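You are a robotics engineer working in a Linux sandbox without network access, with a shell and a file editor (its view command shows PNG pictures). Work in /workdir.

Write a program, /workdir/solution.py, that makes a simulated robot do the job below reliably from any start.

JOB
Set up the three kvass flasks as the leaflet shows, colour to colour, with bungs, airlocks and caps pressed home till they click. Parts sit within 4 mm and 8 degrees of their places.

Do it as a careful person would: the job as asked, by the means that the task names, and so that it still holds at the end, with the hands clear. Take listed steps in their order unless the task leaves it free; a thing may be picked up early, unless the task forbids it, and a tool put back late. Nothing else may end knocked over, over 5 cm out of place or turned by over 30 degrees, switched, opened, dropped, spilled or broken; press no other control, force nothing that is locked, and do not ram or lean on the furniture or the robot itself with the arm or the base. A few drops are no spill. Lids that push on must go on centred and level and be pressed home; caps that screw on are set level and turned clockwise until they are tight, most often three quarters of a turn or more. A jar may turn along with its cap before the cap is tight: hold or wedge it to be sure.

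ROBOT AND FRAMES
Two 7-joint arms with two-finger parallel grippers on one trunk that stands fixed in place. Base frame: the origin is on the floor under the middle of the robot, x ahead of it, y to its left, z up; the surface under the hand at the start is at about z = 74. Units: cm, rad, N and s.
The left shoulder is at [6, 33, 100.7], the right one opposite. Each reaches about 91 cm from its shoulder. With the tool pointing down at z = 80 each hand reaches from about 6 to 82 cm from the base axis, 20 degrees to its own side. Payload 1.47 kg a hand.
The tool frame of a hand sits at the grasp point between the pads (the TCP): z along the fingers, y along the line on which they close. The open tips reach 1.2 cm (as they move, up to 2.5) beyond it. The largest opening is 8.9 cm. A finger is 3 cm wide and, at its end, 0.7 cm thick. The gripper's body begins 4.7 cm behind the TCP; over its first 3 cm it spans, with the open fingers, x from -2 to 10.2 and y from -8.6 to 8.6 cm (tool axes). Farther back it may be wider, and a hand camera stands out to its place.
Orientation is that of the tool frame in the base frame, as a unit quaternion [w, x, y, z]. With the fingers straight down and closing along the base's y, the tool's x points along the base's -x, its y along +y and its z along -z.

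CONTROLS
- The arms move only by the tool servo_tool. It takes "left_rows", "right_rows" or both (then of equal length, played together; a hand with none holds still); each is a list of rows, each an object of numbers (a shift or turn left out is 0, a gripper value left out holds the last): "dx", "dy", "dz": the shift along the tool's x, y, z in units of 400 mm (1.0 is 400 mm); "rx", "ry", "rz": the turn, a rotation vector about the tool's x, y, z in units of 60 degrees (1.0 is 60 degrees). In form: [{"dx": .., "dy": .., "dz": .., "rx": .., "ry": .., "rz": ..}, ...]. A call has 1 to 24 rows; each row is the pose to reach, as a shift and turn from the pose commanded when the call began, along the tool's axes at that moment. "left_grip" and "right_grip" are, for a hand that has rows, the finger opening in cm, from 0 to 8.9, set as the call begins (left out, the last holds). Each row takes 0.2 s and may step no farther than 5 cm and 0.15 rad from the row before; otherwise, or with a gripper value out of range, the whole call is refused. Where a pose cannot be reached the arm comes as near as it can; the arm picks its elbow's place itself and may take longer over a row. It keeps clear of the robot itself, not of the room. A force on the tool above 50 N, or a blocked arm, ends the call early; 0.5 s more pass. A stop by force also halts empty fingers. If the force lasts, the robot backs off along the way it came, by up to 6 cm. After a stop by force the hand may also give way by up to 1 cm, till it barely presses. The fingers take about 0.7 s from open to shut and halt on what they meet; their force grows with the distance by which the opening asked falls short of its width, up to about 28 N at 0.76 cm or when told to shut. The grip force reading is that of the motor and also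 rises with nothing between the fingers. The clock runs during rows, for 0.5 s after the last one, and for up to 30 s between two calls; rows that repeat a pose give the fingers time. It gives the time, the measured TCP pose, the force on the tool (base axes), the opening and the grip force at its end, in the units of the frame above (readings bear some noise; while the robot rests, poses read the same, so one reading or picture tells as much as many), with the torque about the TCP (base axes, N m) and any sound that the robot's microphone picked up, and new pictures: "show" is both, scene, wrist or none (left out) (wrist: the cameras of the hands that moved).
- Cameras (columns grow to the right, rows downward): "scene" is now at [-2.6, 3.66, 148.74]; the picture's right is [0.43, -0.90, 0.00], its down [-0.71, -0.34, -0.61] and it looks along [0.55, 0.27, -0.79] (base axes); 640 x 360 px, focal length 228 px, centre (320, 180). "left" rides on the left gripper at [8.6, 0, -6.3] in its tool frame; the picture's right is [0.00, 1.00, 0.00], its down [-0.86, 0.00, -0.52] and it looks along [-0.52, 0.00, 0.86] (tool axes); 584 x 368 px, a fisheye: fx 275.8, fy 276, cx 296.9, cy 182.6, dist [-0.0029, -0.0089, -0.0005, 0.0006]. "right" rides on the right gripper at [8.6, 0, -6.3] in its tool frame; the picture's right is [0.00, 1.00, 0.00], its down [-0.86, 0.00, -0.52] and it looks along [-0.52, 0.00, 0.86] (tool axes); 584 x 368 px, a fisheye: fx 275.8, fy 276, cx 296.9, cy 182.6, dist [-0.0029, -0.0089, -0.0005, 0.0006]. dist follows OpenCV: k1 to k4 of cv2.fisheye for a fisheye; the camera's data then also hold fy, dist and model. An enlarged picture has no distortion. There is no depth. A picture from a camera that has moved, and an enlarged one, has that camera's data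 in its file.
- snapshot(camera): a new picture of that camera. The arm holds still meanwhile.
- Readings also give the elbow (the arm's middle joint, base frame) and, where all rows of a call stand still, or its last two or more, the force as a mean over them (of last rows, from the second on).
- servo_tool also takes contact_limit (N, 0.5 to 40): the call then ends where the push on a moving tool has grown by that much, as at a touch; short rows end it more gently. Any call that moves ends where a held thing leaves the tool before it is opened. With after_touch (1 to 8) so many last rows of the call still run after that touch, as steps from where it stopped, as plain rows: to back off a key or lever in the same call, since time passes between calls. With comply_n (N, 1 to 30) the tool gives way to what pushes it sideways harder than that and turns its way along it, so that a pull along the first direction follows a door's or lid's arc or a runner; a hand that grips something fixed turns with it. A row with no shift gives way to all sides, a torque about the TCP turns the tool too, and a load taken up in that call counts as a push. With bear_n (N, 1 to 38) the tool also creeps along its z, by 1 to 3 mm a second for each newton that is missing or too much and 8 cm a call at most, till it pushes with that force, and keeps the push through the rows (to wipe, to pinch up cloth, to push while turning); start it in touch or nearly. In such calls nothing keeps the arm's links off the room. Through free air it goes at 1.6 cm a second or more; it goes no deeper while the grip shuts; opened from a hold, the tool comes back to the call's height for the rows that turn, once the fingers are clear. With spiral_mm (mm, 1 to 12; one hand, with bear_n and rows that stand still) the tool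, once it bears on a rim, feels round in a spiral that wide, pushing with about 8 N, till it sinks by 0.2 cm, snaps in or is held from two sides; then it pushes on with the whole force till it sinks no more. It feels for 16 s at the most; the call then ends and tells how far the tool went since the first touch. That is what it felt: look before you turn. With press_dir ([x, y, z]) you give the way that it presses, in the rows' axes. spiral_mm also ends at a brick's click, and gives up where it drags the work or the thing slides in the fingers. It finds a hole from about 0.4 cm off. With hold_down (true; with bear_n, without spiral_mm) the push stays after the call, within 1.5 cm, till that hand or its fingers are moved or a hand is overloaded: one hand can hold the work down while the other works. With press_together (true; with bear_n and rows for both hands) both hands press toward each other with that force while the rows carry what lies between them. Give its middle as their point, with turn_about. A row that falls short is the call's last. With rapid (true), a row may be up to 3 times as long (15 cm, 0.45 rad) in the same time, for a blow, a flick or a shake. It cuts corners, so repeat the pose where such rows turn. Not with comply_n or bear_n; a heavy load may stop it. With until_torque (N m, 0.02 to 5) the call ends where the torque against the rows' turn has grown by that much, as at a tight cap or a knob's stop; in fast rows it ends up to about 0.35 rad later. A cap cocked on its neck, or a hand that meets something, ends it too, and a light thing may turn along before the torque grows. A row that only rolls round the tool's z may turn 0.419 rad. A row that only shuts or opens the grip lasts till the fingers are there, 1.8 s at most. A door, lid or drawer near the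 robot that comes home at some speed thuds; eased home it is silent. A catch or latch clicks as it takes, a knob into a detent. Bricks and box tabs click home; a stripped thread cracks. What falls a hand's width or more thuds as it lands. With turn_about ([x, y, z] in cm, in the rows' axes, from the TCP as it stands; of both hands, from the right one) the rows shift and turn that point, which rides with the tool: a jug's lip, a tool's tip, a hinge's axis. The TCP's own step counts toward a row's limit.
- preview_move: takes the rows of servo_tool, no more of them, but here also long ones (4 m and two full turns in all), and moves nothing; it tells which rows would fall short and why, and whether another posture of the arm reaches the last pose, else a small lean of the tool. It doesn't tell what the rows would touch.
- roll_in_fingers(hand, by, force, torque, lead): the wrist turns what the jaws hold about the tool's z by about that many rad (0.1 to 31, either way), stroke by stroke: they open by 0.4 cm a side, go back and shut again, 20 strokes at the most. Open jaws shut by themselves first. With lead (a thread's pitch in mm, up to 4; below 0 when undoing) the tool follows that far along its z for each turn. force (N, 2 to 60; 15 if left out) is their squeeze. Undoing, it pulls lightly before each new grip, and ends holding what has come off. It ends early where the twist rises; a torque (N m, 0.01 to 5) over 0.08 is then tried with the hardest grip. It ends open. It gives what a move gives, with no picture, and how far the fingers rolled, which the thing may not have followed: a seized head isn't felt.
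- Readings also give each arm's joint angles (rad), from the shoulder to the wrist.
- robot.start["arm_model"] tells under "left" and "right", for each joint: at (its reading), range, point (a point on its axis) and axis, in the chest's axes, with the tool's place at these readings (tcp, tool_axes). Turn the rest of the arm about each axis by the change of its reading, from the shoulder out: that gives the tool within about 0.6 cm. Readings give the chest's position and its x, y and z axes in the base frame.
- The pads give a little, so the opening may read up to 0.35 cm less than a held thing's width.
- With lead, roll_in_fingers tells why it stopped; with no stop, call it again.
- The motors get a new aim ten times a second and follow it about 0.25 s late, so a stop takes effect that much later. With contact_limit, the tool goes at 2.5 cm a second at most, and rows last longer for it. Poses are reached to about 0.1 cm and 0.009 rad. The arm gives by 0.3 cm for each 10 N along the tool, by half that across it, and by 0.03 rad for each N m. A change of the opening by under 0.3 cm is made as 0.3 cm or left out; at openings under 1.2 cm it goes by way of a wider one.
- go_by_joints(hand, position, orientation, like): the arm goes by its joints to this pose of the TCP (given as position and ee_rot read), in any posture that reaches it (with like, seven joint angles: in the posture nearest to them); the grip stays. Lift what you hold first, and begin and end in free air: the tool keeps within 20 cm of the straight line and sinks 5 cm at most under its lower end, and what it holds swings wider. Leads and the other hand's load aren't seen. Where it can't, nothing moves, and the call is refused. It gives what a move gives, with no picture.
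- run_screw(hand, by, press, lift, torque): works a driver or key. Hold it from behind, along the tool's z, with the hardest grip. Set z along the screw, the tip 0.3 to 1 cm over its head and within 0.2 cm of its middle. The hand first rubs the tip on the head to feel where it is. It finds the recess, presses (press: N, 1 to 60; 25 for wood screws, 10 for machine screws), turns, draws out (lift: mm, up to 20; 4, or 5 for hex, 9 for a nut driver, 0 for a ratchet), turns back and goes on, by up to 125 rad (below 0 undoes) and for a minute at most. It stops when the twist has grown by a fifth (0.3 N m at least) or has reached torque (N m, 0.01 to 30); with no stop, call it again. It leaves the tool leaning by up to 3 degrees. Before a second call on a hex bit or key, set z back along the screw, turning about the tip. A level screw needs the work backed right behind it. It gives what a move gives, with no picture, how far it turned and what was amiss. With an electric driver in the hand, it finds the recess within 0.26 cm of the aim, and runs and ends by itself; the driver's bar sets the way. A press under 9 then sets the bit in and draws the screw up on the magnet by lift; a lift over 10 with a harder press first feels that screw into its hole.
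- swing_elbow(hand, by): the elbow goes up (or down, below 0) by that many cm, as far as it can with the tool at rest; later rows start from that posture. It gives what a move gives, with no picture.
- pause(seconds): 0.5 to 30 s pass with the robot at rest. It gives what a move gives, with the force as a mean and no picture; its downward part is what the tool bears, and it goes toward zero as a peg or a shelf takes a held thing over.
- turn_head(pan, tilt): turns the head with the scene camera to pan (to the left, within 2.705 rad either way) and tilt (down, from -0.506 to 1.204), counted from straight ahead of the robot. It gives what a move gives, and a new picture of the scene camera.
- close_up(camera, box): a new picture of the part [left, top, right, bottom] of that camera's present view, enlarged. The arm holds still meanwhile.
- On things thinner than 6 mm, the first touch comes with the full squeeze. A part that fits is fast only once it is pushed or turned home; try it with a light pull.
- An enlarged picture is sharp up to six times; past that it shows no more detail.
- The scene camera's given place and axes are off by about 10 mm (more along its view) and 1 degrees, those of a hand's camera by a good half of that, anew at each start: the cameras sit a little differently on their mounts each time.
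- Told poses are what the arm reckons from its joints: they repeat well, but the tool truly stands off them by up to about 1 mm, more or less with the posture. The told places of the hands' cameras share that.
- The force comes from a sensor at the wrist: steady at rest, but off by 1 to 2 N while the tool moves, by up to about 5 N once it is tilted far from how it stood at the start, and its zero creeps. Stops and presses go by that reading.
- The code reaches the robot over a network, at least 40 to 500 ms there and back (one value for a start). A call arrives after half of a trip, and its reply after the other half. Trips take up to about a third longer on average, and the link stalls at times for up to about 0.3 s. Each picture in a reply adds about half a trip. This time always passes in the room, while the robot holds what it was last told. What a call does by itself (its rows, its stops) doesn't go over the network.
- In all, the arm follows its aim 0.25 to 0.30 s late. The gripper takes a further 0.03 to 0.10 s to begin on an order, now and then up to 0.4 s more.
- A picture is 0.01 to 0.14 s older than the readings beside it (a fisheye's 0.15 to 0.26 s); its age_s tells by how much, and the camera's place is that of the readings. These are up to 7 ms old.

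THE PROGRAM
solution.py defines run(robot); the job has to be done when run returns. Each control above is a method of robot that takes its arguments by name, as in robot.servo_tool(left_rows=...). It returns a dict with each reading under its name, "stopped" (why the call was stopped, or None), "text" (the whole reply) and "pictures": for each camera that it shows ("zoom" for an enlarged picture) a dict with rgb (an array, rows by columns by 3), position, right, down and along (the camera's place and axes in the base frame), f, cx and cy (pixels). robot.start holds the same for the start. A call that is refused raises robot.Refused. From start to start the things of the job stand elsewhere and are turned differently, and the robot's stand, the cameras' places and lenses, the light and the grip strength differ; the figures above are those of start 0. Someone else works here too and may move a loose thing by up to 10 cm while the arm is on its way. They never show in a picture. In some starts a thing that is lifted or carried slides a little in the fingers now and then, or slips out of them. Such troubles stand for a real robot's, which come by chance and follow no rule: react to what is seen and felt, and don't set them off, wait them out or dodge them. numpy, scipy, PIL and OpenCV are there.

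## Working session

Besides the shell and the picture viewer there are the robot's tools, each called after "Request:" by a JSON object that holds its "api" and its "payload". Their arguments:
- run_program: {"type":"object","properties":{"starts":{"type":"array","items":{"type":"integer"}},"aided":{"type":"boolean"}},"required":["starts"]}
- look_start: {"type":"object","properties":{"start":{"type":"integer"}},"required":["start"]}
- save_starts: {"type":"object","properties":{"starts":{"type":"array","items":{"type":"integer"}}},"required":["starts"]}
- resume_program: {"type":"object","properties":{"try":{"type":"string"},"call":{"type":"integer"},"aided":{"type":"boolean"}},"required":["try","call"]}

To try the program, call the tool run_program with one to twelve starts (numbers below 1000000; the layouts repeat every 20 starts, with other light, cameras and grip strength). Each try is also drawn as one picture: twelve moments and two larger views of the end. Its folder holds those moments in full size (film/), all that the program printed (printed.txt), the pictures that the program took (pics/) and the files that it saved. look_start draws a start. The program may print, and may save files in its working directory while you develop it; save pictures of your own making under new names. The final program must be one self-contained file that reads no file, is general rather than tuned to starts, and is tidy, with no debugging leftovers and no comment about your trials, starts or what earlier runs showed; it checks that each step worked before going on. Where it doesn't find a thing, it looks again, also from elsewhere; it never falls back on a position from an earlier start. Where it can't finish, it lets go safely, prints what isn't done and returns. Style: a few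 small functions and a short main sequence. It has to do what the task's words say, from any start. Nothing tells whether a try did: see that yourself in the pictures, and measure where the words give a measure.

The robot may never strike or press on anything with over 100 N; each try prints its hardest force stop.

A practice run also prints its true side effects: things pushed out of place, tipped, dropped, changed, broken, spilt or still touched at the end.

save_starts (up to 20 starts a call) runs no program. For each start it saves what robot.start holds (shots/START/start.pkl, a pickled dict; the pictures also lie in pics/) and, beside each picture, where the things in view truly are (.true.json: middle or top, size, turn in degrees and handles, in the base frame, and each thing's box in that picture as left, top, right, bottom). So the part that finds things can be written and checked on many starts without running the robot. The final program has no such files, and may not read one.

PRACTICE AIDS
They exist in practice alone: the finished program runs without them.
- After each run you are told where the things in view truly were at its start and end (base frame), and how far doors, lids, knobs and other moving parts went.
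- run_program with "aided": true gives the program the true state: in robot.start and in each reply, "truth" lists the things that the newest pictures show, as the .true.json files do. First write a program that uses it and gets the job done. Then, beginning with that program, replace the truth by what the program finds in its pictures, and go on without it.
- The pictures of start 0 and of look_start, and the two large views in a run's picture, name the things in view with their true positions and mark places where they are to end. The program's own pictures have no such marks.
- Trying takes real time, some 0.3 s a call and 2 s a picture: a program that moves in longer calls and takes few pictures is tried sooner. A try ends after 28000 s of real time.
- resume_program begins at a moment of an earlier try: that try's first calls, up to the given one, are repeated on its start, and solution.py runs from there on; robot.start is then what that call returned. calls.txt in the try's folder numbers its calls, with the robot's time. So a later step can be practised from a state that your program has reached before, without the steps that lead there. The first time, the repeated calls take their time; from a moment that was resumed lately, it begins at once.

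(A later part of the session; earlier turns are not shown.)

```bash
cd /workdir && cat src/f_scene.py
```

```text
# ---------------------------------------------------------------- what is known of the table

class Scene:
    def __init__(self, wells):
        self.stacks = {colour: [well] for colour, well in wells.items()}
        self.table = wells["red"].foot[2] - STAND_SIZE[2]
        self.furniture, self.loose = [], []
        self.fallen, self.failed = set(), []  # sorts that may lie any way up; grasps that went wrong

    @property
    def stand(self):
        wells = [stack[0].foot for stack in self.stacks.values()]
        a, b = max(itertools.combinations(wells, 2), key=lambda pair: apart(*pair))
        return Block((a + b) / 2 - STAND_SIZE[2] * UP, azimuth(a - b) + 90, STAND_SIZE)

    @property
    def placed(self):
        return [thing for stack in self.stacks.values() for thing in stack[1:]]

    def lacking(self, colour):
        """The steps that are still to be done for the flask of that colour."""
        return STEPS[len(self.stacks[colour]) - 1:]

    def obstacles(self, *but):
        return [o for o in [self.stand, *self.furniture, *self.placed, *self.loose] if o not in but]

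    def seat(self, kind, colour):
        """The part as it is to sit on the stack of that colour."""
        base = self.stacks[colour][min(STEPS.index(kind), STEPS.index("bell"))]
        return Thing(kind, "white" if kind == "bell" else colour, base.at(SHAPES[kind].seat), UP)

    def guesses(self, colour, near):
        """What a patch of that colour near a point may be."""
        spot, lying, found = self.table * UP, [heading(a) for a in range(0, 360, 15)], []
        for kind in ("bell",) if colour == "white" else ("bung", "airlock", "cap"):
            axes = lying if kind == "airlock" else [UP, -UP, *lying] if (kind, colour) in self.fallen else [UP]
            found += [resting(kind, colour, spot, axis) for axis in axes]
        if colour != "white" and any(not f.lean and f.distance(near) < 7 for f in self.furniture):
            found.append(Thing("airlock", colour, spot + IN_RACK * UP, UP))
        return found

    def spot(self, view):
        """The loose things that a picture shows."""
        leaflet = [replace(f, size=np.add(f.size, [3, 4, 2])) for f in self.furniture if f.lean]
        hulls = [h for o in [self.stand, *self.placed, *leaflet] for h in o.hulls()]
        flasks = spot_flasks(view, self.table, hulls)
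        flasks += [t for c in COLOURS if ("flask", c) in self.fallen and self.wanted("flask", c)
                   for t in spot_toppled(view, self.table, c, hulls)]
        known = [t for t in self.loose if t.kind == "flask"]
        plan = Plan(view, self.table + 1.8, hulls + [h for flask in flasks + known for h in flask.hulls()])
        return flasks + [thing for colour in (*COLOURS, "white") for thing in spot_colour(plan, colour, self.guesses)]

    def wanted(self, kind, colour):
        """How many such things there should still be on the table."""
        return (3 if kind == "bell" else 1) - sum((t.kind, t.colour) == (kind, colour) for t in self.placed)

    def learn(self, sightings):
        """Takes in sightings; where they contradict one another or what was known, the best supported ones hold."""
        def support(thing):
            agreeing = sum(t.trust for t in sightings if same(t, thing) and coincide(t, thing))
            return agreeing + thing.trust * (1.6 if thing in self.loose else 1)

        for thing in sightings:
            for known in self.loose:
                if thing.colour == "foam" and known.kind == "flask" and apart(known.foot, thing.foot) < 1.5:
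                    thing.colour = known.colour
        kept = []
        for thing in sorted(sightings + self.loose, key=lambda t: (t.colour == "foam", -support(t))):
            room = all(apart(t.middle, thing.middle) > 0.6 * (t.shape.radius + thing.shape.radius) for t in kept)
            spare = self.wanted(thing.kind, thing.colour) - sum(same(t, thing) for t in kept)
            if room and (spare > 0 or thing.colour == "foam"):
                kept.append(thing)
        self.loose = kept

    def before(self, thing, colour):
        """The scene as it will be if that thing is the last of its kind to go on, on the flask of that colour."""
        later, step = copy.copy(self), STEPS.index(thing.kind)
        later.stacks = {c: stack[:1] for c, stack in self.stacks.items()}
        later.loose = [t for t in self.loose if STEPS.index(t.kind) >= step]
        for kind, c in itertools.product(STEPS[:step + 1], COLOURS):
            if (kind, c) != (thing.kind, colour):
                later.stacks[c].append(later.seat(kind, c))
        return later


def same(a, b):
    return (a.kind, a.colour) == (b.kind, b.colour)


def coincide(a, b):
    return apart(a.middle, b.middle) < 1.5 and a.axis @ b.axis > 0.95


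# ---------------------------------------------------------------- keeping clear

def hand_spheres(gap):
    """The hand as balls (x, y, z, radius) in the tool frame."""
    y, z = gap / 2, finger_tip(gap)
    finger = [(x, y + 0.35, z - back, 0.35) for x in (-1.15, -0.4, 0.4, 1.15) for back in (0.35, 1.0)]
    finger += [(x, y + 0.65, z - back, 0.65) for x in (-0.85, 0, 0.85) for back in (1.6, 2.5, 3.4)]
    finger += [(0, y + 0.9, z - 4.5, 1.4), (0, y + 2.3, z - 5.8, 1.5), (0, y + 3.5, z - 7.2, 1.7), (0, y + 3.3, z - 8.7, 1.7),
               (0, 3, -7, 2.7), (0, 2, -11, 3.8)]
    middle = [(0, 0, -7, 2.5), (-4, 0, -10, 2.6), (6, 0, -10.3, 1.9), (8.2, 0, -7, 2.3), (9.9, 0, -7.6, 2.4),
              (0, 0, -15, 5), (0, 0, -20, 5), (0, 0, -25, 5.5), (0, 0, -29, 6)]
    return np.vstack([finger, np.multiply(finger, [1, -1, 1, 1]), middle])


def carried_spheres(held):
    """A thing that is given in the tool frame, as balls."""
    heights, radii = np.transpose(held.shape.profile)
    return np.array([[*held.at(z), 0.2 + radii[abs(heights - z) < 4].max()] for z in np.linspace(0.5, heights[-1] - 1, 4)])


def clearance(arm, poses, spheres, obstacles, table):
    """For each pose, the least distance of the balls and the forearm from the obstacles and the table."""
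    places, turns = np.array([q.p for q in poses]), np.array([q.R for q in poses])
    points = places[:, None] + np.einsum("nij,kj->nki", turns, spheres[:, :3])
    wrists = places - 25 * turns[:, :, 2]
    forearm = wrists[:, None] + unit(arm.shoulder + 15 * UP - wrists)[:, None] * [[8], [16], [24]]
    points, radii = np.hstack([points, forearm]), np.r_[spheres[:, 3], 6, 6, 6]
    gaps = [points[..., 2] - table + 0.8, *(o.distance(points) for o in obstacles)]
    return (np.minimum.reduce(gaps) - radii).min(axis=1)


def blocked(eyes, point, obstacles):
    """For each eye, whether something stands in its line of sight to a point."""
    rays = point + (np.array(eyes) - point)[:, None] * np.linspace(0.1, 1, 16)[:, None]
    return np.minimum.reduce([o.distance(rays) for o in obstacles]).min(axis=1) < 0.7


def route(arm, scene, start, goal, held=None):
    """Poses that lead up, across and down again, just high enough to pass everything."""
    spheres = np.vstack([hand_spheres(arm.gap), carried_spheres(held)]) if held else hand_spheres(arm.gap)
    if apart(start.p, goal.p) < 2 and abs(start.yaw - goal.yaw) + abs(start.pitch - goal.pitch) < 10:
        return [goal]
    lowest, best = max(start.p[2], goal.p[2], 0 if held else scene.table + 17), None
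    for z in np.arange(lowest, max(lowest + 1, scene.table + 42), 3):
        across = [arm.within_reach(q) for q in [start.at_height(z), *start.at_height(z).towards(goal.at_height(z), 4, 10)]]
        room = clearance(arm, across, spheres, scene.obstacles(), scene.table).min()
        if best is None or room > best[0] + 0.3:
            best = room, across
        if room > 1.5:
            break
    return [best[1][0], *best[1][3:-1:3], best[1][-1], goal]


# ---------------------------------------------------------------- choosing how to take and set down a thing

HOVER = 10.0


def into_hand(thing, p, R):
    return replace(thing, foot=(thing.foot - p) @ R, axis=thing.axis @ R)


def out_of_hand(held, p, R):
    return replace(held, foot=p + R @ held.foot, axis=R @ held.axis)


def opening(thing):
    return min(OPEN, thing.shape.width + (2.0 if thing.kind == "flask" else 1.2))


def grasp_pose(thing, station, yaw, pitch, table):
    """The jaws round a thing, as deep as the table lets them go."""
    point, tilt = thing.at(station), np.radians(abs(pitch))
    depth = min(thing.shape.depth, (point[2] - table - 0.35 - 1.3 * np.sin(tilt)) / np.cos(tilt))
    return Pose(point + attitude(yaw, pitch)[:, 2] * (depth - finger_tip(thing.shape.width)), yaw, pitch)


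def follow(grasp, old, new):
    """The same grasp of a thing that lies a little differently."""
    turn = wrap(azimuth(new.axis) - azimuth(old.axis)) * old.lying
    offset = Rotation.from_euler("z", turn, degrees=True).apply(grasp.p - old.at(old.shape.station))
    return Pose(new.at(old.shape.station) + offset, grasp.yaw + turn, grasp.pitch)


def carry_pose(held, goal, yaw):
    """The pose that puts the held thing where the goal is."""
    pitch = np.degrees(np.arctan2(-held.axis[0], -held.axis[2]) - np.arctan2(goal.axis @ heading(yaw), goal.axis[2]))
    return Pose(goal.foot - attitude(yaw, pitch) @ held.foot, yaw, wrap(pitch))


def strain(arm, pose):
    """A price for stretching the arm or winding the wrist near its stops."""
    stretch, winding = max(arm.stretch(pose), arm.stretch(pose.shifted(HOVER * UP))), arm.winding(pose)
    return (1.5 * ramp(stretch, REACH - 5, REACH) + 99 * (stretch > REACH + 0.8) + 99 * (abs(pose.pitch) > 80)
            + 2 * ramp(abs(winding - 180), 150, 180) + 0.003 * abs(winding - 70) + 2 * ramp(stretch, 28, 18))


def prices(arm, scene, poses, thing, obstacles):
    """A price for each pose at which the jaws are to open or shut on a thing."""
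    spheres = np.vstack([hand_spheres(opening(thing)), hand_spheres(thing.shape.width)])
    room = clearance(arm, poses, spheres, obstacles, scene.table)
    eyes = [q.p + q.R @ CAMERA_PLACE for q in poses]
    unseen = blocked(eyes, thing.middle, obstacles) * 1.0 + blocked(eyes + HOVER * UP, thing.middle, obstacles)
    return 6 * ramp(room, 1.0, 0) ** 2 + 40 * np.maximum(-room, 0) + 1.5 * unseen + [strain(arm, q) for q in poses]


def set_downs(arm, scene, held, goal, but):
    """(price, pose) for the ways of bringing a held thing to its goal, best first."""
    yaws = np.arange(0, 360, 15) if goal.upright else azimuth(goal.axis) + np.array([0, 180])
    poses = [arm.wound(carry_pose(held, goal, yaw)) for yaw in yaws]
    under = [t for t in scene.placed if apart(t.foot, goal.foot) < 2]
    price = prices(arm, scene, poses, replace(goal, toppled=held.toppled), scene.obstacles(*but, *under))
    if under:
        price += 20 * np.maximum(0.5 - clearance(arm, poses[:1], hand_spheres(3)[-9:], under, scene.table), 0)
    return sorted(zip(price, poses), key=lambda way: way[0])


def grasps(arms, scene, thing, anywhere=False):
    """(price, arm, pose) for the best few grasps of each arm at each pitch; at its station or anywhere along it."""
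    yaws = azimuth(thing.axis) + np.array([0, 180]) if thing.lying else np.arange(0, 360, 15)
    slides = np.arange(-1.5, 1.6, 0.3) if anywhere and thing.lying and thing.shape.height > 7 else [0]
    for arm, pitch in itertools.product(arms, (-55, -45, -30, -15, -8, 0, 8, 15, 25, 33)):
        poses = [arm.wound(grasp_pose(thing, thing.shape.station + slide, yaw, pitch, scene.table))
                 for slide in slides for yaw in yaws]
        price = prices(arm, scene, poses, thing, scene.obstacles(thing)) + np.repeat(np.abs(slides), len(yaws))
        price += [3 * sum(pose.near(other) for other in scene.failed) for pose in poses]
        yield from ((price[i], arm, poses[i]) for i in np.argsort(price)[:2 if thing.lying else 3] if price[i] < 30)


@dataclass
class Way:
    """How an arm can take a thing to a place."""
    price: float
    arm: Arm
    thing: Thing
    grasp: Pose
    place: Thing
    put: Pose


def cheapest(ways):
    return sorted((way for way in ways if way.price < 30), key=lambda way: way.price)


def transfers(arms, scene, thing, place):
    """The ways of taking a thing straight to a place, best first."""
    ways = []
    for price, arm, grasp in grasps(arms, scene, thing, place.lying):
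        put_price, put = set_downs(arm, scene, into_hand(thing, grasp.p, grasp.R), place, [thing])[0]
        slant = 45 if thing.kind == "airlock" or thing.toppled else 0
        awkward = 0.04 * abs(put.pitch - slant) * place.upright + 0.5 * (apart(arm.p, arm.rest.p) < 2)
        ways.append(Way(price + put_price + awkward, arm, thing, grasp, place, put))
    return cheapest(ways)


def free_spots(scene):
    """Places among the loose things that have the most room, best first."""
    middle = scene.stand.foot
    spots = middle + np.mgrid[-16:-7:2.0, -26:21:2.0, :1].reshape(3, -1).T
    room = np.minimum.reduce([o.distance(spots + UP) for o in scene.obstacles()])
    chosen = []
    for spot in spots[np.argsort(0.08 * abs(spots[:, 1]) - np.minimum(room, 8))]:
        if all(apart(spot, other) > 7 for other in chosen):
            chosen.append(spot)
    return chosen[:3]


def detours(arms, scene, thing, goal, later):
    """The ways of laying a thing down so that it can be taken to its goal in the later scene."""
    axes = [heading(a) for a in range(-90, 91, 30)] * (not thing.upright) + [UP] * (thing.kind != "airlock")
    ways = []
    for spot, axis in itertools.product(free_spots(scene), axes):
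        stop = resting(thing.kind, thing.colour, spot, axis)
        there = transfers(arms, scene, thing, stop)
        onward = there and transfers(arms, later, stop, goal)
        ways += [replace(way, price=way.price + onward[0].price + 3) for way in there[:2] if onward]
    return cheapest(ways)


def ways_to(arms, scene, things, goal):
    """The ways of getting one of the things to the goal: first the good direct ones, then the others and detours."""
    direct = cheapest(way for thing in things for way in transfers(arms, scene, thing, goal))
    good = [way for way in direct[:12] if way.price < 7]
    yield from good
    yield from cheapest(direct[len(good):] + [way for t in things[:2] for way in detours(arms, scene, t, goal, scene)])[:16]
```

```bash
cd /workdir && cat src/g_act.py
```

```text
# ---------------------------------------------------------------- moving and looking

def travel(arm, scene, goal, held=None, **options):
    """Over everything to the goal; by way of the resting place if the arm would tie itself up otherwise."""
    if not arm.reaches(route(arm, scene, arm.pose, goal, held)):
        withdraw(arm, scene, held)
    if not arm.move(*route(arm, scene, arm.pose, goal, held), **options):
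        raise Trouble("the arm was stopped on its way")


def withdraw(arm, scene, held=None):
    """Straight up out of whatever the hand is in, then to the resting place."""
    if apart(arm.p, arm.rest.p) > 2:
        arm.move(*route(arm, scene, arm.pose, arm.rest, held))
        arm.move(arm.within_reach(arm.pose.at_height(arm.rest.p[2])))
        try:
            arm.unwind()
        except arm.robot.Refused:
            arm.move(arm.rest)


def take_turn(arm, arms, scene):
    for other in arms:
        if other is not arm:
            withdraw(other, scene)


def rise(arm, height):
    """Takes the empty hand up and opens it, so that its camera sees well."""
    arm.move(arm.within_reach(arm.pose.at_height(height)))
    arm.set_jaws(OPEN)


def glance(arm, point, yaw, pitch, height, radius):
    """A picture from above everything that stands on the table."""
    goal = viewpoint(point, yaw * arm.side, pitch, height)
    arm.move(*[arm.within_reach(q) for q in arm.pose.towards(goal, 10, 20)])
    return arm.look(point, radius)


def overview(arm, middle, turn=0):
    """Pictures of this arm's half of the table."""
    return [glance(arm, middle + [x, y * arm.side, 0], yaw + turn, pitch, middle[2] + 35, 33)
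            for x, y, yaw, pitch in ((-8, 10, 40, -15), (-4, 27, 80, -20), (16, 27, 30, 0))]


def find_stand(arm):
    for x, y, yaw in ((50, 8, 30), (45, 0, 70), (60, 20, 50), (40, 25, 30), (50, -15, 30)):
        view = glance(arm, np.array([x, y, TABLE]), yaw, -12, TABLE + 37, 36)
        wells = spot_wells(view, TABLE + STAND_SIZE[2])
        if wells:
            return Scene(wells), view
    raise Trouble("the stand is nowhere to be seen")


def survey(arms):
    """Finds the stand, calibrates each hand's camera on it and maps the table."""
    for arm in arms:
        arm.move(arm.pose.at_height(arm.rest.p[2]), replace(arm.pose, p=arm.rest.p), grip=OPEN)
        arm.unwind()
    scene, first = find_stand(arms[0])
    middle, views, found = scene.stand.foot, [first], []
    for arm in arms:
        views += overview(arm, middle)
        for stances in (((140, -5), (90, -25), (25, 12)), ((60, 0), (120, -15), (30, -15))):
            views += [glance(arm, middle + 2 * UP, yaw, pitch, middle[2] + 31, 20) for yaw, pitch in stances]
            learn_table_colour(arm, views[-2], middle)
            wells = calibrate(arm, [view for view in views if view.arm is arm], TABLE + STAND_SIZE[2])
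            if wells:
                found.append(wells)
                break
        else:
            raise Trouble(f"the {arm.name} camera can't make out the stand")
        arm.move(*[arm.within_reach(q) for q in arm.pose.towards(arm.rest, 10, 20)])
    scene = Scene({c: replace(found[0][c], foot=(found[0][c].foot + found[1][c].foot) / 2) for c in COLOURS})
    scene.furniture = spot_furniture(views, scene.stand)
    scene.learn([flask for view in views for flask in spot_flasks(view, scene.table, scene.stand.hulls())])
    scene.learn([thing for view in views for thing in scene.spot(view)])
    return scene


def search(arms, scene, wanted):
    """The loose things like the wanted one; while there is none to trust, the hands look over the table from other sides."""
    for turn, arm in itertools.product((0, 45, 100), sorted(arms, key=lambda a: -apart(a.p, a.rest.p))):
        if any(same(t, wanted) and t.trust for t in scene.loose):
            break
        if turn:
            scene.fallen.add((wanted.kind, wanted.colour))
        take_turn(arm, arms, scene)
        rise(arm, scene.table + 35)
        scene.learn([thing for view in overview(arm, scene.stand.foot, turn) for thing in scene.spot(view)])
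    return [t for t in scene.loose if same(t, wanted) and t.trust]


def unhidden(view, thing, others):
    """A mask of the picture without the fingers and the things that stand before the given one."""
    rim = thing.circles(thing.shape.profile, 8)[0].reshape(-1, 3)
    rays = rim[:, None] + (view.eye - rim)[:, None] * np.linspace(0.05, 1, 24)[:, None]
    return view.clear_of([h for o in others if o.distance(rays).min() < 0 for h in o.hulls()])


# ---------------------------------------------------------------- taking a thing

def choose(arms, scene, ways):
    """The first of the ways that its arm can really go, or None."""
    for way in ways:
        arm = way.arm
        take_turn(arm, arms, scene)
        high = [arm.within_reach(q.at_height(way.put.p[2] + HOVER)) for q in (way.grasp, way.put)]
        path = [*route(arm, scene, arm.pose, way.grasp.shifted(HOVER * UP)), way.grasp, high[0]]
        if arm.reaches([*path[:1], *path[1:-4][::3], *path[-4:], high[1], way.put]):
            return way
    for arm in arms:
        withdraw(arm, scene)
    return None


def look_again(arm, scene, thing):
    """The thing as it shows from just above it."""
    view = arm.look(thing.middle, 14)
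    seen = fit(view, thing, on_table(thing, 0.6), unhidden(view, thing, scene.obstacles(thing)))
    scene.loose.remove(thing)
    scene.learn(scene.spot(view) + [seen] * (seen.trust > 0.45))
    for other in scene.loose:
        if same(other, thing) and coincide(other, thing):
            return other
    raise Trouble("it isn't where it was")


def pick(arm, scene, known, grasp):
    """Takes a loose thing and lifts it; returns it as it lies in the tool frame."""
    travel(arm, scene, arm.within_reach(grasp.shifted(HOVER * UP)), grip=opening(known))
    thing = look_again(arm, scene, known)
    grasp = follow(grasp, known, thing)
    if prices(arm, scene, [grasp], thing, scene.obstacles(thing))[0] > 35:
        raise Trouble("something is in the way")
    arm.move(grasp.shifted((HOVER - 3) * UP))
    if not arm.move(grasp, step=1.0, contact_limit=6):
        arm.move(arm.pose.shifted(4 * UP))
        raise Trouble("the fingers met something")
    scene.loose.remove(thing)
    view = arm.look(thing.middle, thing.shape.height / 2 + 2.5)
    seen = fit(view, thing, on_table(thing, 0.4))
    seen = seen if seen.trust > max(thing.trust - 0.15, 0.3) else thing
    if share_of_colour(view, seen) < 0.4 or apart(seen.middle, thing.middle) > 0.5:
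        raise Trouble("it is gone from between the fingers")
    if apart(seen.middle, thing.middle) > 0.12:
        arm.move(follow(grasp, thing, seen), contact_limit=6)
    arm.set_jaws(thing.shape.width + 0.3)
    arm.set_jaws(0)
    held = into_hand(seen, arm.p, arm.R)
    if not -0.4 - 0.7 * thing.shape.soft < arm.gap - thing.shape.width < 0.35:
        arm.set_jaws(opening(thing))
        raise Trouble("the jaws didn't shut on it")
    arm.move(arm.pose.shifted(4 * UP))
    return replace(held, foot=held.foot * [1, 0, 1], axis=unit(held.axis * [1, 0, 1]))


def share_of_colour(view, thing):
    """How much of a thing's outline is filled with its colour."""
    if thing.kind == "flask":
        kind, colour = ("band", thing.colour) if thing.toppled else ("foam", "foam")
        thing = Thing(kind, colour, thing.foot, thing.axis)
    mask = paint(view.size, [view.project(h) for h in thing.hulls()]) * view.clear_of([])
    return float((view.tint(thing.colour) * mask).sum() / max(mask.sum(), 1))


def holds(arm, held):
    return 0.6 * held.shape.width < arm.gap < held.shape.width + 0.5


def check_hold(arm, held):
    if not holds(arm, held):
        raise Trouble("it slipped out of the fingers")


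def measure_held(arm, held):
    """How the thing lies in the fingers: as before, unless a picture shows that it has slid."""
    view = arm.look(out_of_hand(held, arm.p, arm.R).at(0.55 * held.shape.height), held.shape.height / 2 + 2.5)
    check_hold(arm, held)
    x, y, z = view.R.T
    thing, clear = out_of_hand(held, view.p, view.R), view.clear_of([])
    view.squash = min(1.0, (arm.gap + 0.08) / held.shape.width) if held.shape.soft else 1.0
    best = fit(view, thing, twists([0.06 * x, 0.05 * y, 0.06 * z]), clear)
    for span, tilt in ((0.4, 0), (1.3, 0), (1.3, -0.2), (1.3, 0.2), (1.3, -0.4), (1.3, 0.4)):
        slid = fit(view, thing.moved(0, tilt * y), twists([span * x, 0.05 * y, span * z], [0.12 * y]), clear)
        slid = fit(view, slid, twists([0.3 * x, 0.05 * y, 0.3 * z], [0.1 * y]), clear)
        slid.trust -= 0.05 + 0.12 * (np.linalg.norm(slid.foot - thing.foot) + np.linalg.norm(slid.top - thing.top))
        best = slid if slid.trust > max(best.trust, 0.33) else best
        if best.trust > 0.7:
            break
    view.squash = 1.0
    return into_hand(best, view.p, view.R) if best.trust > 0.3 else held


# ---------------------------------------------------------------- putting a thing in its place

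def locate(view, thing, span, others):
    """Fits a thing whose height is known; the flatter the view, the more its size tells how far away it is."""
    seen = fit(view, thing, twists(level(span) + [0.15 * UP]), unhidden(view, thing, others))
    sight = unit(seen.middle - view.eye)
    foot = seen.foot + sight * (thing.foot - seen.foot)[2] * sight[2] / (sight[2] ** 2 + 0.12)
    return replace(seen, foot=np.r_[foot[:2], thing.foot[2]])


def measure_stack(arm, scene, colour, base, held):
    """Corrects the place of a stack by a picture of one of its parts, unless the held thing hides it."""
    view, stack = arm.look(base.at(0.7 * base.shape.height), 7), scene.stacks[colour]
    others = [out_of_hand(held, arm.p, arm.R), *(o for o in scene.obstacles(*stack) if isinstance(o, Thing))]
    seen = locate(view, base, 0.5, others)
    shift = (seen.foot - base.foot) * (seen.trust > 0.33)
    for thing in stack[1:] or stack:
        thing.foot = thing.foot + shift


def press_home(arm):
    """Presses down harder and harder till it clicks, then eases off; tells whether it clicked."""
    start = arm.p[2]
    for force in (12, 20, 27, 33, 38):
        if "snap" in arm.sounds or start - arm.p[2] > 0.9:
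            break
        arm.bear_down(force)
    arm.bear_down(1.5)
    return "snap" in arm.sounds


def let_go(arm, thing):
    arm.set_jaws(opening(thing))
    arm.move(arm.within_reach(arm.pose.shifted(7 * UP)))


def lower(arm, held, seated, entry, short):
    """Lowers a part till it is so far short of its seat; where it meets the rim, it feels for the opening."""
    nudges = [0 * UP] + [far * heading(a + 150 * far) for far in (0.17, 0.32) for a in (0, 180, 120, 300, 60, 240)]
    for nudge in nudges if held.kind == "flask" else nudges[:1]:
        goal = seated.shifted(nudge + short * UP)
        arm.move(seated.shifted(nudge + (entry + 0.5) * UP), settle=2)
        arm.sounds = ""
        arm.move(goal, step=0.3, contact_limit=4)
        check_hold(arm, held)
        if held.kind in CLICKING and arm.p[2] - seated.p[2] > 0.5:
            arm.move(goal, step=0.2, contact_limit=9)
        if held.kind in CLICKING and arm.p[2] - seated.p[2] > 0.5:
            arm.bear_down(8, spiral_mm=4)
        if arm.p[2] - seated.p[2] < max(short, 0) + 0.5:
            return True
        arm.move(arm.pose.at_height(seated.p[2] + entry + 0.5))
    return False


def insert(arm, scene, held, colour, yaw):
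    """Lines the held part up over its seat and lowers it in; returns how it then lies in the fingers."""
    stack = scene.stacks[colour]
    base = stack[min(STEPS.index(held.kind), STEPS.index("bell"))]
    entry = max(t.top[2] for t in stack) - scene.seat(held.kind, colour).foot[2]
    for _ in range(3):
        over = carry_pose(held, scene.seat(held.kind, colour), yaw).shifted((entry + 5.5) * UP)
        travel(arm, scene, arm.within_reach(over), held)
        held = measure_held(arm, held)
        measure_stack(arm, scene, colour, base, held)
        arm.move(carry_pose(held, scene.seat(held.kind, colour), yaw).shifted((entry + 1.0) * UP))
        held = measure_held(arm, held)
        seated = carry_pose(held, scene.seat(held.kind, colour), yaw)
        fingers = seated.p[2] + min(s[:3] @ seated.R[2] - s[3] for s in hand_spheres(held.shape.width))
        if lower(arm, held, seated, entry, max(0, base.at(7.3)[2] - fingers) if held.kind == "bell" else -0.3):
            return held
    raise Trouble("it won't go in")


def press_with_tips(arm, scene, thing):
    """Presses a part that is already set in with the shut finger tips."""
    poses = [arm.wound(Pose(thing.top - attitude(yaw, pitch)[:, 2] * finger_tip(0), yaw, pitch))
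             for yaw in range(0, 360, 15) for pitch in (0, 10, 20)]
    room = clearance(arm, poses, hand_spheres(0), scene.obstacles(thing), scene.table)
    on_top = poses[np.argmin([strain(arm, q) + 0.1 * q.pitch for q in poses] + 9 * ramp(room, 0.6, 0))]
    travel(arm, scene, on_top.shifted(3 * UP))
    arm.set_jaws(0)
    arm.sounds = ""
    arm.move(on_top.shifted(-0.6 * UP), step=0.4, contact_limit=4)
    clicked = press_home(arm)
    arm.move(arm.pose.shifted(4 * UP))
    arm.set_jaws(opening(thing))
    return clicked


def put_in_place(arm, scene, held, colour, yaw):
    held = insert(arm, scene, held, colour, yaw)
    clicked = held.kind not in CLICKING or ("snap" in arm.sounds if held.shape.soft else press_home(arm))
    let_go(arm, held)
    thing = scene.seat(held.kind, colour)
    view = arm.look(thing.middle, thing.shape.height / 2 + 3)
    seen = locate(view, thing, 0.3, scene.loose)
    seen = seen if seen.trust > 0.4 else thing
    if share_of_colour(view, seen) < 0.4:
        raise Trouble("it isn't in its place")
    scene.stacks[colour].append(seen)
    if not (clicked or press_with_tips(arm, scene, seen) or press_with_tips(arm, scene, seen)):
        print(f"The {seen} was pressed as hard as the arm can, but no click was heard.")


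def lay_down(arm, scene, held, goal, yaw):
    """Sets the held thing on the table."""
    travel(arm, scene, carry_pose(held, goal, yaw).shifted(5 * UP), held)
    held = measure_held(arm, held)
    arm.move(carry_pose(held, goal, yaw).shifted(-0.1 * UP), step=0.4, contact_limit=4)
    let_go(arm, held)
    scene.loose.append(replace(goal, trust=0.6))


def recover(arm, scene, held):
    """After a mishap: lays down what the hand still holds, or else looks where it fell."""
    axes = [heading(a) for a in range(0, 360, 30)] if held.kind == "airlock" else [UP]
    for spot in free_spots(scene):
        goals = [resting(held.kind, held.colour, spot, axis) for axis in axes]
        (_, pose), goal = min(((set_downs(arm, scene, held, goal, [])[0], goal) for goal in goals), key=lambda w: w[0][0])
        if holds(arm, held):
            with contextlib.suppress(Trouble):
                return lay_down(arm, scene, held, goal, pose.yaw)
    scene.fallen.add((held.kind, held.colour))
    below = np.r_[arm.p[:2], scene.table]
    rise(arm, scene.table + 31)
    views = [glance(arm, below, yaw, -12, scene.table + 31, 20) for yaw in (30, 110)]
    scene.learn([thing for view in views for thing in scene.spot(view)])


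# ---------------------------------------------------------------- the job

def carry(scene, way, colour=None):
    """Takes a thing to the flask of that colour or, with no colour, to a place on the table."""
    held = None
    try:
        held = pick(way.arm, scene, way.thing, way.grasp)
        check_hold(way.arm, held)
        if colour:
            put_in_place(way.arm, scene, held, colour, way.put.yaw)
        else:
            lay_down(way.arm, scene, held, way.place, way.put.yaw)
    except Trouble:
        scene.failed.append(way.grasp)
        if held:
            recover(way.arm, scene, held)
        raise


def ways_out(arms, scene):
    """The ways of moving the parts that the flasks would shut in to where they can be had."""
    for thing in [t for t in scene.loose if t.kind != "flask"]:
        colour = thing.colour if thing.colour in COLOURS else COLOURS[1]
        later = scene.before(thing, colour)
        if all(price > 3 for price, *_ in grasps(arms, later, thing)):
            yield from detours(arms, scene, thing, later.seat(thing.kind, colour), later)[:12]


def fetch_out(arms, scene):
    for _ in range(5):
        try:
            way = choose(arms, scene, ways_out(arms, scene))
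            if not way:
                return
            carry(scene, way)
        except Trouble as trouble:
            print(f"Moving a part: {trouble}.")


def install(arms, scene, kind, colour):
    """Brings one part to its place, trying afresh after each mishap."""
    for _ in range(5):
        goal = scene.seat(kind, colour)
        try:
            things = search(arms, scene, goal)
            if not things:
                return print(f"The {goal} is nowhere to be seen.")
            way = choose(arms, scene, ways_to(arms, scene, things, goal))
            if not way:
                for thing in things:
                    thing.trust = 0.0
                raise Trouble("there is no way to take it to its place")
            if way.place is goal:
                return carry(scene, way, colour)
            carry(scene, way)
        except Trouble as trouble:
            print(f"The {goal}: {trouble}.")


def run(robot):
    arms = [Arm(robot, "left"), Arm(robot, "right")]
    try:
        scene = survey(arms)
    except Trouble as trouble:
        return print(f"Nothing is done: {trouble}.")
    fetch_out(arms, scene)
    for kind, colour in itertools.product(STEPS, COLOURS * 2):
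        if scene.lacking(colour)[:1] == (kind,):
            install(arms, scene, kind, colour)
    for arm in arms:
        withdraw(arm, scene)
    for colour in COLOURS:
        print(f"Not done for {colour}: {', '.join(scene.lacking(colour))}." if scene.lacking(colour) else f"The {colour} flask is set up.")
```

```bash
cd /workdir && ls runs | tail -30; grep -l leant runs/*/log.txt; cat dev/hook.py; cat dev/sum.py; cat dev/plan.py; cat dev/t8.py; cat dev/load.py; cat dev/ed.py; cat dev/mk.sh
```

```text
014_start6
014_start7
014_start8
014_start9
015_start10
015_start11
015_start5
015_start8
016_start12
016_start13
016_start14
016_start15
016_start16
016_start17
016_start18
016_start19
016_start4
016_start6
016_start7
016_start9
017_start4
018_start4
019_start4
020_start12
020_start13
020_start15
020_start16
020_start17
020_start18
020_start9
runs/013_start3/log.txt
runs/020_start15/log.txt


# ---- development trace
import pickle, traceback, time
_L=open('log.txt','w'); _REC=[]; _T={'now':[], 'clock':0, 'all':{}}
np.set_printoptions(precision=2,suppress=True,linewidth=200)
def _log(*a): print('%6.1f'%_T['clock'],*a,file=_L,flush=True)
def _name(t):
    n=t['name']; return ('white','bell') if 'bell' in n else (n.split()[0],n.split()[-1])
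def _true(th):
    c=[t for t in _T['now'] if _name(t)[1]==('flask' if th.kind=='foam' else th.kind) and (th.colour in(_name(t)[0],'foam'))]
    return min(c,key=lambda t:np.linalg.norm(t['centre']-th.middle)) if c else None
def _cmp(th):
    t=_true(th)
    return f"{th} {th.middle} tilt {np.degrees(np.arccos(np.clip(th.axis[2],-1,1))):.1f} tr {th.trust:.2f}"+(f" ERR {th.middle-t['centre']} truetilt {t['tilt']}" if t else '')
_View=View.__init__
def _vi(s,pic,arm):
    _View(s,pic,arm); s.n=len(_REC)
    _REC.append(dict(hand=arm.name,pic={**pic,'rgb':cv2.imencode('.webp',pic['rgb'][...,::-1],[cv2.IMWRITE_WEBP_QUALITY,101])[1]},p=arm.p,R=arm.R,gap=arm.gap,truth=_T['now'],clock=_T['clock'],mount=arm.mount,table_colour=arm.table_colour,fits=[],where=[f.name for f in traceback.extract_stack()][-5:-2]))
View.__init__=_vi
_fit=fit
def fit(view,thing,ways,clear=None):
    out=_fit(view,thing,ways,clear); who=traceback.extract_stack()[-2].name
    if who in('<listcomp>','locate'): who=traceback.extract_stack()[-3].name
    if who not in('spot_colour','spot_wells','calibrate','spot_fingers'):
        if who!='measure_held': _log(f'   v{view.n} {who}:',_cmp(out),'moved',out.middle-thing.middle)
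        _REC[view.n]['fits'].append((who,dict(thing.__dict__),dict(out.__dict__),ways))
    return out
def _wrap(name,fmt):
    f=globals()[name]
    def g(*a,**k):
        t0=time.process_time()
        try: r=f(*a,**k)
        except Trouble as e: _log(name,'TROUBLE',e); raise
        _log(name,fmt(r,*a)); return r
    globals()[name]=g
_P=lambda q:f"{q.p} y{q.yaw:.0f} p{q.pitch:.0f}"
_wrap('choose',lambda r,*a:f"== {r.thing} {r.arm.name} grasp {_P(r.grasp)} put {_P(r.put)} price {r.price:.1f} {'' if r.place.foot[2]>75.2 and r.place.upright else 'DETOUR'}" if r else "None "+'; '.join(f"{t} {t.middle} {t.axis} {t.trust:.2f}" for t in a[1].loose if not any(np.linalg.norm(t.middle-k[1])<1 for k in _T['all'])))
_wrap('calibrate',lambda r,a,*_:f"{a.name} {a.mount*[1,1,1,100,100,100]} rms {calibrate.res[:-6].std():.2f} n {len(calibrate.res)} {r and r['yellow'].foot}")
def _mh(r,arm,h):
    t=out_of_hand(r,arm.p,arm.R); return f"v{len(_REC)-1} {_cmp(t)} slid {r.middle-h.middle} {np.degrees(np.arccos(np.clip(r.axis@h.axis,-1,1))):.0f}deg gap {arm.gap}"
_wrap('measure_held',_mh)
def _sv(r,*a):
    _T['now']=list(_T['all'].values()); _T['furniture']=[dict(b.__dict__) for b in r.furniture]
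    return f"{len(r.loose)} things, table {r.table:.2f} {[(b.foot,b.yaw) for b in r.furniture]} {np.array(spot_furniture.sc)}\n"+'\n'.join('       '+_cmp(t) for t in r.loose)
_wrap('survey',_sv)
for _n in('pick','insert','press_home','press_with_tips','lay_down','put_in_place','recover'): _wrap(_n,lambda r,*a:r if isinstance(r,bool) else '')
_run=run
def run(robot):
    class R:
        Refused=robot.Refused; start=robot.start
        def __getattr__(s,n):
            def call(**k):
                try: r=getattr(robot,n)(**k)
                except robot.Refused as e: _log('REFUSED',n,e); raise
                _T['clock']=r.get('clock',_T['clock'])
                if n=='close_up' and 'truth' in r:
                    _T['now']=r['truth']
                    for t in r['truth']: _T['all'][t['name'],tuple(t['centre'])]=t
                ex=[l[:170] for l in r['text'].replace('; the commanded pose is now the measured one','').replace('the force on the tool changed by as much as was asked','touch').split('\n') if l and not l.startswith(('left_','right_','chest','head','clock','left joints','right joints'))]
                if n=='preview_move' and 'every row is in reach' not in r['text']: _log('  preview',traceback.extract_stack()[-3].name,ex[-2:])
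                if n=='servo_tool':
                    h='left' if 'left_rows' in k else 'right'; o={a:b for a,b in k.items() if 'rows' not in a and a!='press_dir'}
                    if ex or r['stopped'] or 'bear_n' in o or 'contact_limit' in o or o.get(h+'_grip')==0:
                        _log('  ',h[0],o,np.array(r[h+'_position']),'F',r[h+'_force'],'gap',r[h+'_finger_gap'],'elbz',r[h+'_elbow'][2],ex)
                return r
            return call
    try: _run(R())
    except Exception: _log(traceback.format_exc()); print(traceback.format_exc()[-600:])
    finally: pickle.dump(dict(rec=_REC,furniture=_T.get('furniture')),open('rec.pkl','wb'))
import sys,re,glob
# sum.py RUNPREFIX : anomalies only
for d in sorted(glob.glob('/workdir/runs/'+sys.argv[1]+'*')):
    L=open(d+'/log.txt').read().split('\n'); out=[]; cur=''; shown=None
    for l in L:
        t=l[:6]; b=l[7:].strip(); bad=False
        if b.startswith('choose =='):
            cur=t+' '+re.sub(r'\s+',' ',b[10:]); bad='DETOUR' in b
            if bad: b=''
        m=re.search(r'ERR \[(.*?)\]',b); tr=re.search(r' tr ([\d.]+)',b)
        if l.startswith('       ') and m and not l[:6].strip():
            e=[float(x) for x in m.group(1).split()]; bad=max(map(abs,e))>.6
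        elif m:
            e=[float(x) for x in m.group(1).split()]; bad|=max(map(abs,e))>.3
        if tr and float(tr.group(1))<.4 and l[:6].strip(): bad=True
        m=re.search(r'slid \[(.*?)\] (\d+)deg',b)
        if m: bad|=max(abs(float(x)) for x in m.group(1).split())>.25 or int(m.group(2))>2
        if b.startswith('survey'): bad=' 15 things' not in b or b.count('array')!=2
        if b.startswith('calibrate'): bad=float(re.search(r'rms ([\d.]+)',b).group(1))>.6 or 'None' in b
        bad|=any(re.search(k,b) for k in('TROUBLE','REFUSED','Error','spiral','press_home False','preview travel','choose None [a-z]','thud','left the tool','blocked','above 50'))
        bad|='stopped' in b and 'touch' not in b
        if b.startswith(('put_in_place TROUBLE',)) and out and 'TROUBLE' in out[-1]: bad=False
        if bad:
            if cur!=shown and cur: out.append('  # '+cur); shown=cur
            if b: out.append(t+' '+re.sub(r'\s+',' ',re.sub(r'elbz [\d.]+','',b))[:int(sys.argv[2]) if len(sys.argv)>2 else 170])
    print('=====',d.split('/')[-1],L[-2][:6] if len(L)>1 else ''); print('\n'.join(out[:int(sys.argv[3]) if len(sys.argv)>3 else 30]))
from load import *
import re,time
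RUN={0:'012',1:'013',2:'013',3:'013',5:'015',8:'015',10:'015',11:'015'}
class PArm(Arm):
    def __init__(s,name):
        s.name=name; s.side=1 if name=='left' else -1; s.shoulder=np.array([6,33.*s.side,100.7])
        s.rest=Pose(np.array([28.0,52.0*s.side,112.0]),60.0*s.side,0.0); s.p=s.rest.p; s.pose=s.rest; s.gap=8.9
ARMS=[PArm('left'),PArm('right')]
def mkscene(n):
    path=f"/workdir/runs/{RUN.get(n,'016')}_start{n}"; c=f'/workdir/dev/cache_scene{n}.pkl'
    if not os.path.exists(c):
        d=pickle.load(open(path+'/rec.pkl','rb')); T={}
        for r in d['rec'][:13]:
            for t in r['truth']: T[t['name'],tuple(t['centre'])]=t
        pickle.dump((list(T.values()),d['furniture']),open(c,'wb'))
    T,F=pickle.load(open(c,'rb'))
    st=[t for t in T if 'stand' in t['name']][0]; mid=np.array(st['centre']); h=heading(st['yaw'])
    sc=Scene({c:Thing('well',c,np.r_[(mid+k*8.8*h)[:2],76.9],UP) for c,k in zip(COLOURS,(-1,0,1))})
    sc.furniture=[Block(**f) for f in F]
    for t in T:
        if t is st: continue
        col,kind=tname(t); spot=np.r_[t['centre'][:2],74.]
        if kind=='airlock': th=resting(kind,col,spot,heading(t['yaw']-90)) if t['centre'][2]<77 else Thing(kind,col,spot+IN_RACK*UP,UP)
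        else: th=resting(kind,col,spot,UP)
        sc.loose.append(th)
    return sc
import os
from plan import *
from multiprocessing import Pool
def one(n):
    sc=mkscene(n); row=[]; t0=time.process_time()
    for _ in range(5):
        w=next(ways_out(ARMS,sc),None)
        if not w: break
        row.append(f'[out {w.thing} {w.thing.middle[:2]} {w.price:.0f} {w.arm.name[0]}]'); sc.loose.remove(w.thing); sc.loose.append(w.place)
    t1=time.process_time()-t0
    for kind,col in itertools.product(STEPS,COLOURS):
        goal=sc.seat(kind,col); things=[t for t in sc.loose if same(t,goal)]
        w=next(ways_to(ARMS,sc,things,goal),None)
        row.append(f"{w.price:.0f}{'' if w.place is goal else 'd'}" if w else f'NONE({kind[:2]} {things[0].middle[:2]})')
        sc.loose.remove(w.thing if w else things[0]); sc.stacks[col].append(goal)
    return f'{n:2d} {t1:.0f}s '+' '.join(row)
if __name__=='__main__':
    with Pool(2) as P: print('\n'.join(P.map(one,[int(a) for a in sys.argv[1:]] or range(20))))
import sys,types,glob
sys.path.insert(0,'/workdir/dev')
from data import *
src=''.join(open(f).read() for f in sorted(glob.glob('/workdir/src/*.py')))
open('/workdir/dev/_all.py','w').write(src)
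import _all as M
from _all import *
class FakeArm:
    def __init__(s,name): s.name=name; s.mount=np.zeros(6); s.table_colour=np.log([125.,130,134])
def mkviews(rec,arms=None):
    arms=arms or {h:FakeArm(h) for h in('left','right')}; out=[]
    for r in rec:
        a=arms[r['hand']]; a.p,a.R,a.gap=r['p'],r['R'],r['gap']; v=View(r['pic'],a); v.rgb=r['pic']['rgb']; out.append(v)
    return out,arms
def draw(v,things,crop=None,size=400,col=(0,255,0)):
    im=np.ascontiguousarray(v.rgb[...,::-1]); 
    if crop is not None:
        c=v.project(crop[0]); h=crop[1]*v.f/np.linalg.norm(crop[0]-v.eye); lo=c-h; k=size/(2*h)
    else: lo=np.zeros(2); k=size/im.shape[1]
    im=cv2.warpAffine(im,np.float32([[k,0,-lo[0]*k],[0,k,-lo[1]*k]]),(size,size),flags=cv2.INTER_CUBIC)
    for t in things:
        P=t.edges(v.eye)[0] if hasattr(t,'edges') else t
        for u in (v.project(P)-lo)*k:
            if abs(u).max()<5000: cv2.circle(im,(int(u[0]*16),int(u[1]*16)),14,col,-1,cv2.LINE_AA,4)
    return im
def sheet(ims,cols,path='/workdir/dev/m.png'):
    ims=list(ims); ims+= [ims[0]*0]*(-len(ims)%cols)
    cv2.imwrite(path,np.vstack([np.hstack(ims[i:i+cols]) for i in range(0,len(ims),cols)]))
def label(im,s,y=12): cv2.putText(im,s,(3,y),0,.42,(255,0,255),1); return im
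np.set_printoptions(precision=2,suppress=True,linewidth=170)
def runviews(path):
    d=pickle.load(open(path+'/rec.pkl','rb')); out=[]
    for r in d['rec']:
        a=FakeArm(r['hand']); a.p,a.R,a.gap=r['p'],r['R'],r['gap']
        last=[q for q in d['rec'] if q['hand']==r['hand']][-1]; a.mount,a.table_colour=last['mount'],last['table_colour']
        out.append(Lazy(r,a,len(out),path))
    return out
class Lazy:
    def __init__(s,r,a,n,path): s.r,s.a,s.n,s.path=r,a,n,path; s.fits=[(w,Thing(**{k:v for k,v in i.items() if k in('kind','colour','foot','axis','trust')}),Thing(**{k:v for k,v in o.items() if k in('kind','colour','foot','axis','trust')}),ways) for w,i,o,ways in r['fits']]
    def view(s):
        pic=dict(s.r['pic']); pic['rgb']=np.ascontiguousarray(cv2.imdecode(pic['rgb'],1)[...,::-1]); v=View(pic,s.a); v.rgb=pic['rgb']; v.n=s.n; v.truth=s.r['truth']; return v
def tname(t):
    n=t['name']; return ('white','bell') if 'bell' in n else (n.split()[0],n.split()[-1])
def true_of(truth,th):
    c=[t for t in truth if tname(t)[1]==th.kind and th.colour in(tname(t)[0],'foam')]
    return min(c,key=lambda t:np.linalg.norm(t['centre']-th.middle)) if c else None
def sub(f,a,b,n=1):
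    p='/workdir/src/'+f if not f.startswith('/') else f; s=open(p).read()
    assert s.count(a)>=1,('missing',a[:60]); assert n==0 or s.count(a)==n,('count',s.count(a),a[:60])
    open(p,'w').write(s.replace(a,b))
def between(f,a,b,new):
    p='/workdir/src/'+f if not f.startswith('/') else f; s=open(p).read()
    i=s.index(a); j=s.index(b,i); open(p,'w').write(s[:i]+new+s[j:])
#!/bin/bash
cd /workdir; cat src/*.py > dev/_all.py
if [ "$1" = final ]; then cp dev/_all.py solution.py; else cat dev/_all.py dev/hook.py > solution.py; fi
python3 -m py_compile solution.py && wc -l dev/_all.py
python3 dev/names.py
```

```bash
cd /workdir && for f in $(grep -l leant runs/*/log.txt); do echo == $f; grep -n -B4 -A2 leant $f | cut -c1-420; done | head -80
```

```text
== runs/013_start3/log.txt
247- 720.9    v96 put_in_place: yellow cap [58.28 10.42 93.68] tilt 0.0 tr 0.81 ERR [-0.02  0.02  0.08] truetilt 0 moved [0.02 0.01 0.  ]
248- 720.9 put_in_place 
249- 720.9 choose == blue cap left grasp [71.1   2.29 77.05] y150 p-15 put [59.03  2.15 95.45] y90 p-15 
250- 730.5    v97 pick: blue cap [71.34  2.15 75.28] tilt 0.0 tr 0.88 ERR [-0.06 -0.05  0.08] truetilt 0 moved [-0.13  0.07  0.  ]
251: 735.8    l {'contact_limit': 6} [71.04  2.35 77.31] F [-0.5, -0.1, 0.4] gap 5.48 elbz 109.59 ['the left forearm leant on something, up to 12 N']
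252- 737.0    v98 pick: blue cap [71.28  2.21 75.28] tilt 0.0 tr 0.53 ERR [-0.12  0.01  0.08] truetilt 0 moved [-0.06  0.05  0.  ]
253: 739.0    l {'left_grip': 4.6} [71.06  2.32 77.38] F [-0.5, -0.1, 0.6] gap 4.6 elbz 109.59 ['the left forearm leant on something, up to 7 N']
254: 740.6    l {'left_grip': 0.0} [71.04  2.29 77.35] F [0.4, 0.1, 4.4] gap 4.2 elbz 109.59 ['the left forearm leant on something, up to 10 N']
255- 741.9 pick 
256- 747.3 measure_held v99 blue cap [ 59.04   1.76 101.3 ] tilt 4.5 tr 0.98 ERR [-0.06  0.06  0.3 ] truetilt 4 slid [ 0.18  0.02 -0.37] 4deg gap 4.2
== runs/020_start15/log.txt
212- 834.0    v81 put_in_place: white bell [60.65  7.88 92.37] tilt 0.0 tr 1.00 ERR [-0.05 -0.02 -0.03] truetilt 0 moved [ 0.02 -0.03 -0.05]
213- 834.0 put_in_place 
214- 834.0 choose == white bell left grasp [74.92  1.02 78.07] y120 p-30 put [60.2   0.21 94.77] y90 p-30 price 2.0 
215- 840.5    v82 look_again: white bell [75.49  0.12 75.72] tilt 0.0 tr 1.00 ERR [-0.01  0.02  0.02] truetilt 0 moved [ 0.1  -0.07  0.  ]
216: 846.9    l {'contact_limit': 6} [76.39  0.93 81.09] F [-0.9, -0.1, 0.4] gap 3.31 elbz 112.3 ['the left forearm leant on something, up to 50 N', 'hardest press of base, trunk or arm so far: 50 N', 'stops so far: 1', 'stopped in row 8 (left hand): the arm was blocked (forearm on something outside)']
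217- 848.4    l {} [76.46  0.88 85.18] F [-0.9, -0.4, 0.8] gap 3.31 elbz 113.61 ['hardest press of base, trunk or arm so far: 50 N', 'stops so far: 1']
218- 848.4 pick TROUBLE the fingers met something
```

```bash
cd /workdir && ls runs/020_start15 runs/020_start15/film | head -40; grep -n "84[0-9]\.[0-9]" runs/020_start15/calls.txt | head -20 | cut -c1-300; python3 -c "
import pickle,numpy as np
np.set_printoptions(precision=2,suppress=True)
d=pickle.load(open('shots/0/start.pkl','rb'))
m=d['arm_model']['left']
for k,v in m.items(): print(k,np.array(v))
print(d.keys())
"
```

```text
runs/020_start15:
calls.txt
film
film.png
log.txt
pics
printed.txt
rec.pkl
solution.py

runs/020_start15/film:
00_0s.png
01_38s.png
02_78s.png
03_103s.png
04_184s.png
05_257s.png
06_356s.png
07_498s.png
08_686s.png
09_802s.png
10_940s.png
11_1072s.png
467:467 840.5 s pause
468:468 840.8 s close_up
469:469 842.8 s servo_tool
470:470 846.9 s servo_tool
471:471 848.4 s servo_tool
472:472 849.2 s preview_move
at [ 1.4  -0.85 -0.77  2.19 -0.55  1.63 -2.35]
range [[-3.05  3.05]
 [-2.02  2.06]
 [-3.05  3.05]
 [-0.05  3.16]
 [-3.05  3.05]
 [-1.66  3.11]
 [-3.05  3.05]]
point [[ 6.   33.    0.  ]
 [ 6.   33.    0.  ]
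 [ 2.19 54.74 19.27]
 [ 6.22 52.94 22.1 ]
 [32.84 31.65 30.56]
 [32.84 31.65 30.56]
 [38.17 26.23 20.86]]
axis [[ 0.    0.   -1.  ]
 [ 0.98  0.17  0.  ]
 [ 0.13 -0.74 -0.66]
 [ 0.63  0.58 -0.53]
 [-0.7   0.71 -0.05]
 [ 0.71  0.7  -0.  ]
 [ 0.    0.    1.  ]]
slides [False False False False False False False]
tcp [38.17 26.22  5.88]
tool_axes [[-1. -0.  0.]
 [-0.  1. -0.]
 [ 0. -0. -1.]]
dict_keys(['stopped', 'text', 'clock', 'left_position', 'left_ee_rot', 'left_force', 'left_wrist_torque', 'left_finger_gap', 'left_finger_force', 'left_joint angles', 'left_elbow', 'right_position', 'right_ee_rot', 'right_force', 'right_wrist_torque', 'right_finger_gap', 'right_finger_force', 'right_joint angles', 'right_elbow', 'chest position', 'chest axes', 'head pan, tilt', 'pictures', 'arm_model'])
```

```bash
cd /workdir && grep -n "survey" runs/020_start16/log.txt | cut -c1-250; grep -n "airlock" runs/020_start16/log.txt | grep -i blue | head -8 | cut -c1-200; cat runs/020_start16/printed.txt | head; cat dev/resume_pre.py; for r in runs/01[2-6]* runs/020*; do n=$(grep -c "slipped" $r/printed.txt); m=$(grep -c "isn't where\|gone from" $r/printed.txt); echo -n "$(basename $r):$n/$m "; done; echo; grep -h "slipped" runs/01[2-6]*/printed.txt runs/020*/printed.txt | sort | uniq -c
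```

```text
3: 102.9 survey 15 things, table 74.04 [(array([73.83, -0.33, 74.04]), np.float64(0.0)), (array([ 57.67, -13.17,  74.04]), np.float64(0.0))] [1.07 0.9 ]
18:       blue airlock [ 65.05 -30.06  75.84] tilt 90.0 tr 0.52 ERR [0.05 0.14 0.04] truetilt 90
167: 562.4 choose == blue airlock right grasp [ 64.61 -32.3   77.03] y-101 p-45 put [44.35  0.21 92.23] y-15 p45 price 0.6 
168: 570.5    v61 look_again: blue airlock [ 65.01 -30.09  75.84] tilt 90.0 tr 0.64 ERR [0.01 0.11 0.04] truetilt 90 moved [-0.04 -0.03  0.  ]
170: 577.6    v62 pick: blue airlock [ 64.85 -30.34  75.84] tilt 90.0 tr 0.33 ERR [-9.75 -7.84  0.04] truetilt 90 moved [-0.16 -0.25  0.  ]
The blue airlock: it is gone from between the fingers.
The blue airlock is nowhere to be seen.
The blue airlock is nowhere to be seen.
The red flask is set up.
The yellow flask is set up.
Not done for blue: airlock, bell, cap.

def _prep(robot):
    import pickle
    robot.start['pictures']={h:robot.snapshot(camera=h)['pictures'][h] for h in('left','right')}
    if 'arm_model' not in robot.start: robot.start['arm_model']={h:{'point':[[6.03,33*s,0]]} for h,s in(('left',1),('right',-1))}
012_start0:1/2 013_start1:0/2 013_start2:0/2 013_start3:0/0 013_start4:0/2 014_start10:0/0 014_start5:0/0 014_start6:0/0 014_start7:0/0 014_start8:0/0 014_start9:0/0 015_start10:0/0 015_start11:0/0 015_start5:0/1 015_start8:0/1 016_start12:0/1 016_start13:0/1 016_start14:0/0 016_start15:0/0 016_start16:1/0 016_start17:2/1 016_start18:1/0 016_start19:0/1 016_start4:0/1 016_start6:0/1 016_start7:0/0 016_start9:1/0 020_start12:0/0 020_start13:0/0 020_start15:0/0 020_start16:0/1 020_start17:1/4 020_start18:0/1 020_start9:0/1 
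      1 The blue bung: it slipped out of the fingers.
      1 blue bung: it slipped out of the fingers
      2 blue flask: it slipped out of the fingers
      3 red flask: it slipped out of the fingers
```

View /workdir/runs/020_start16/film/11_1072s.png

```text
The path /workdir/runs/020_start16/film/11_1072s.png does not exist. Please provide a valid path.
```

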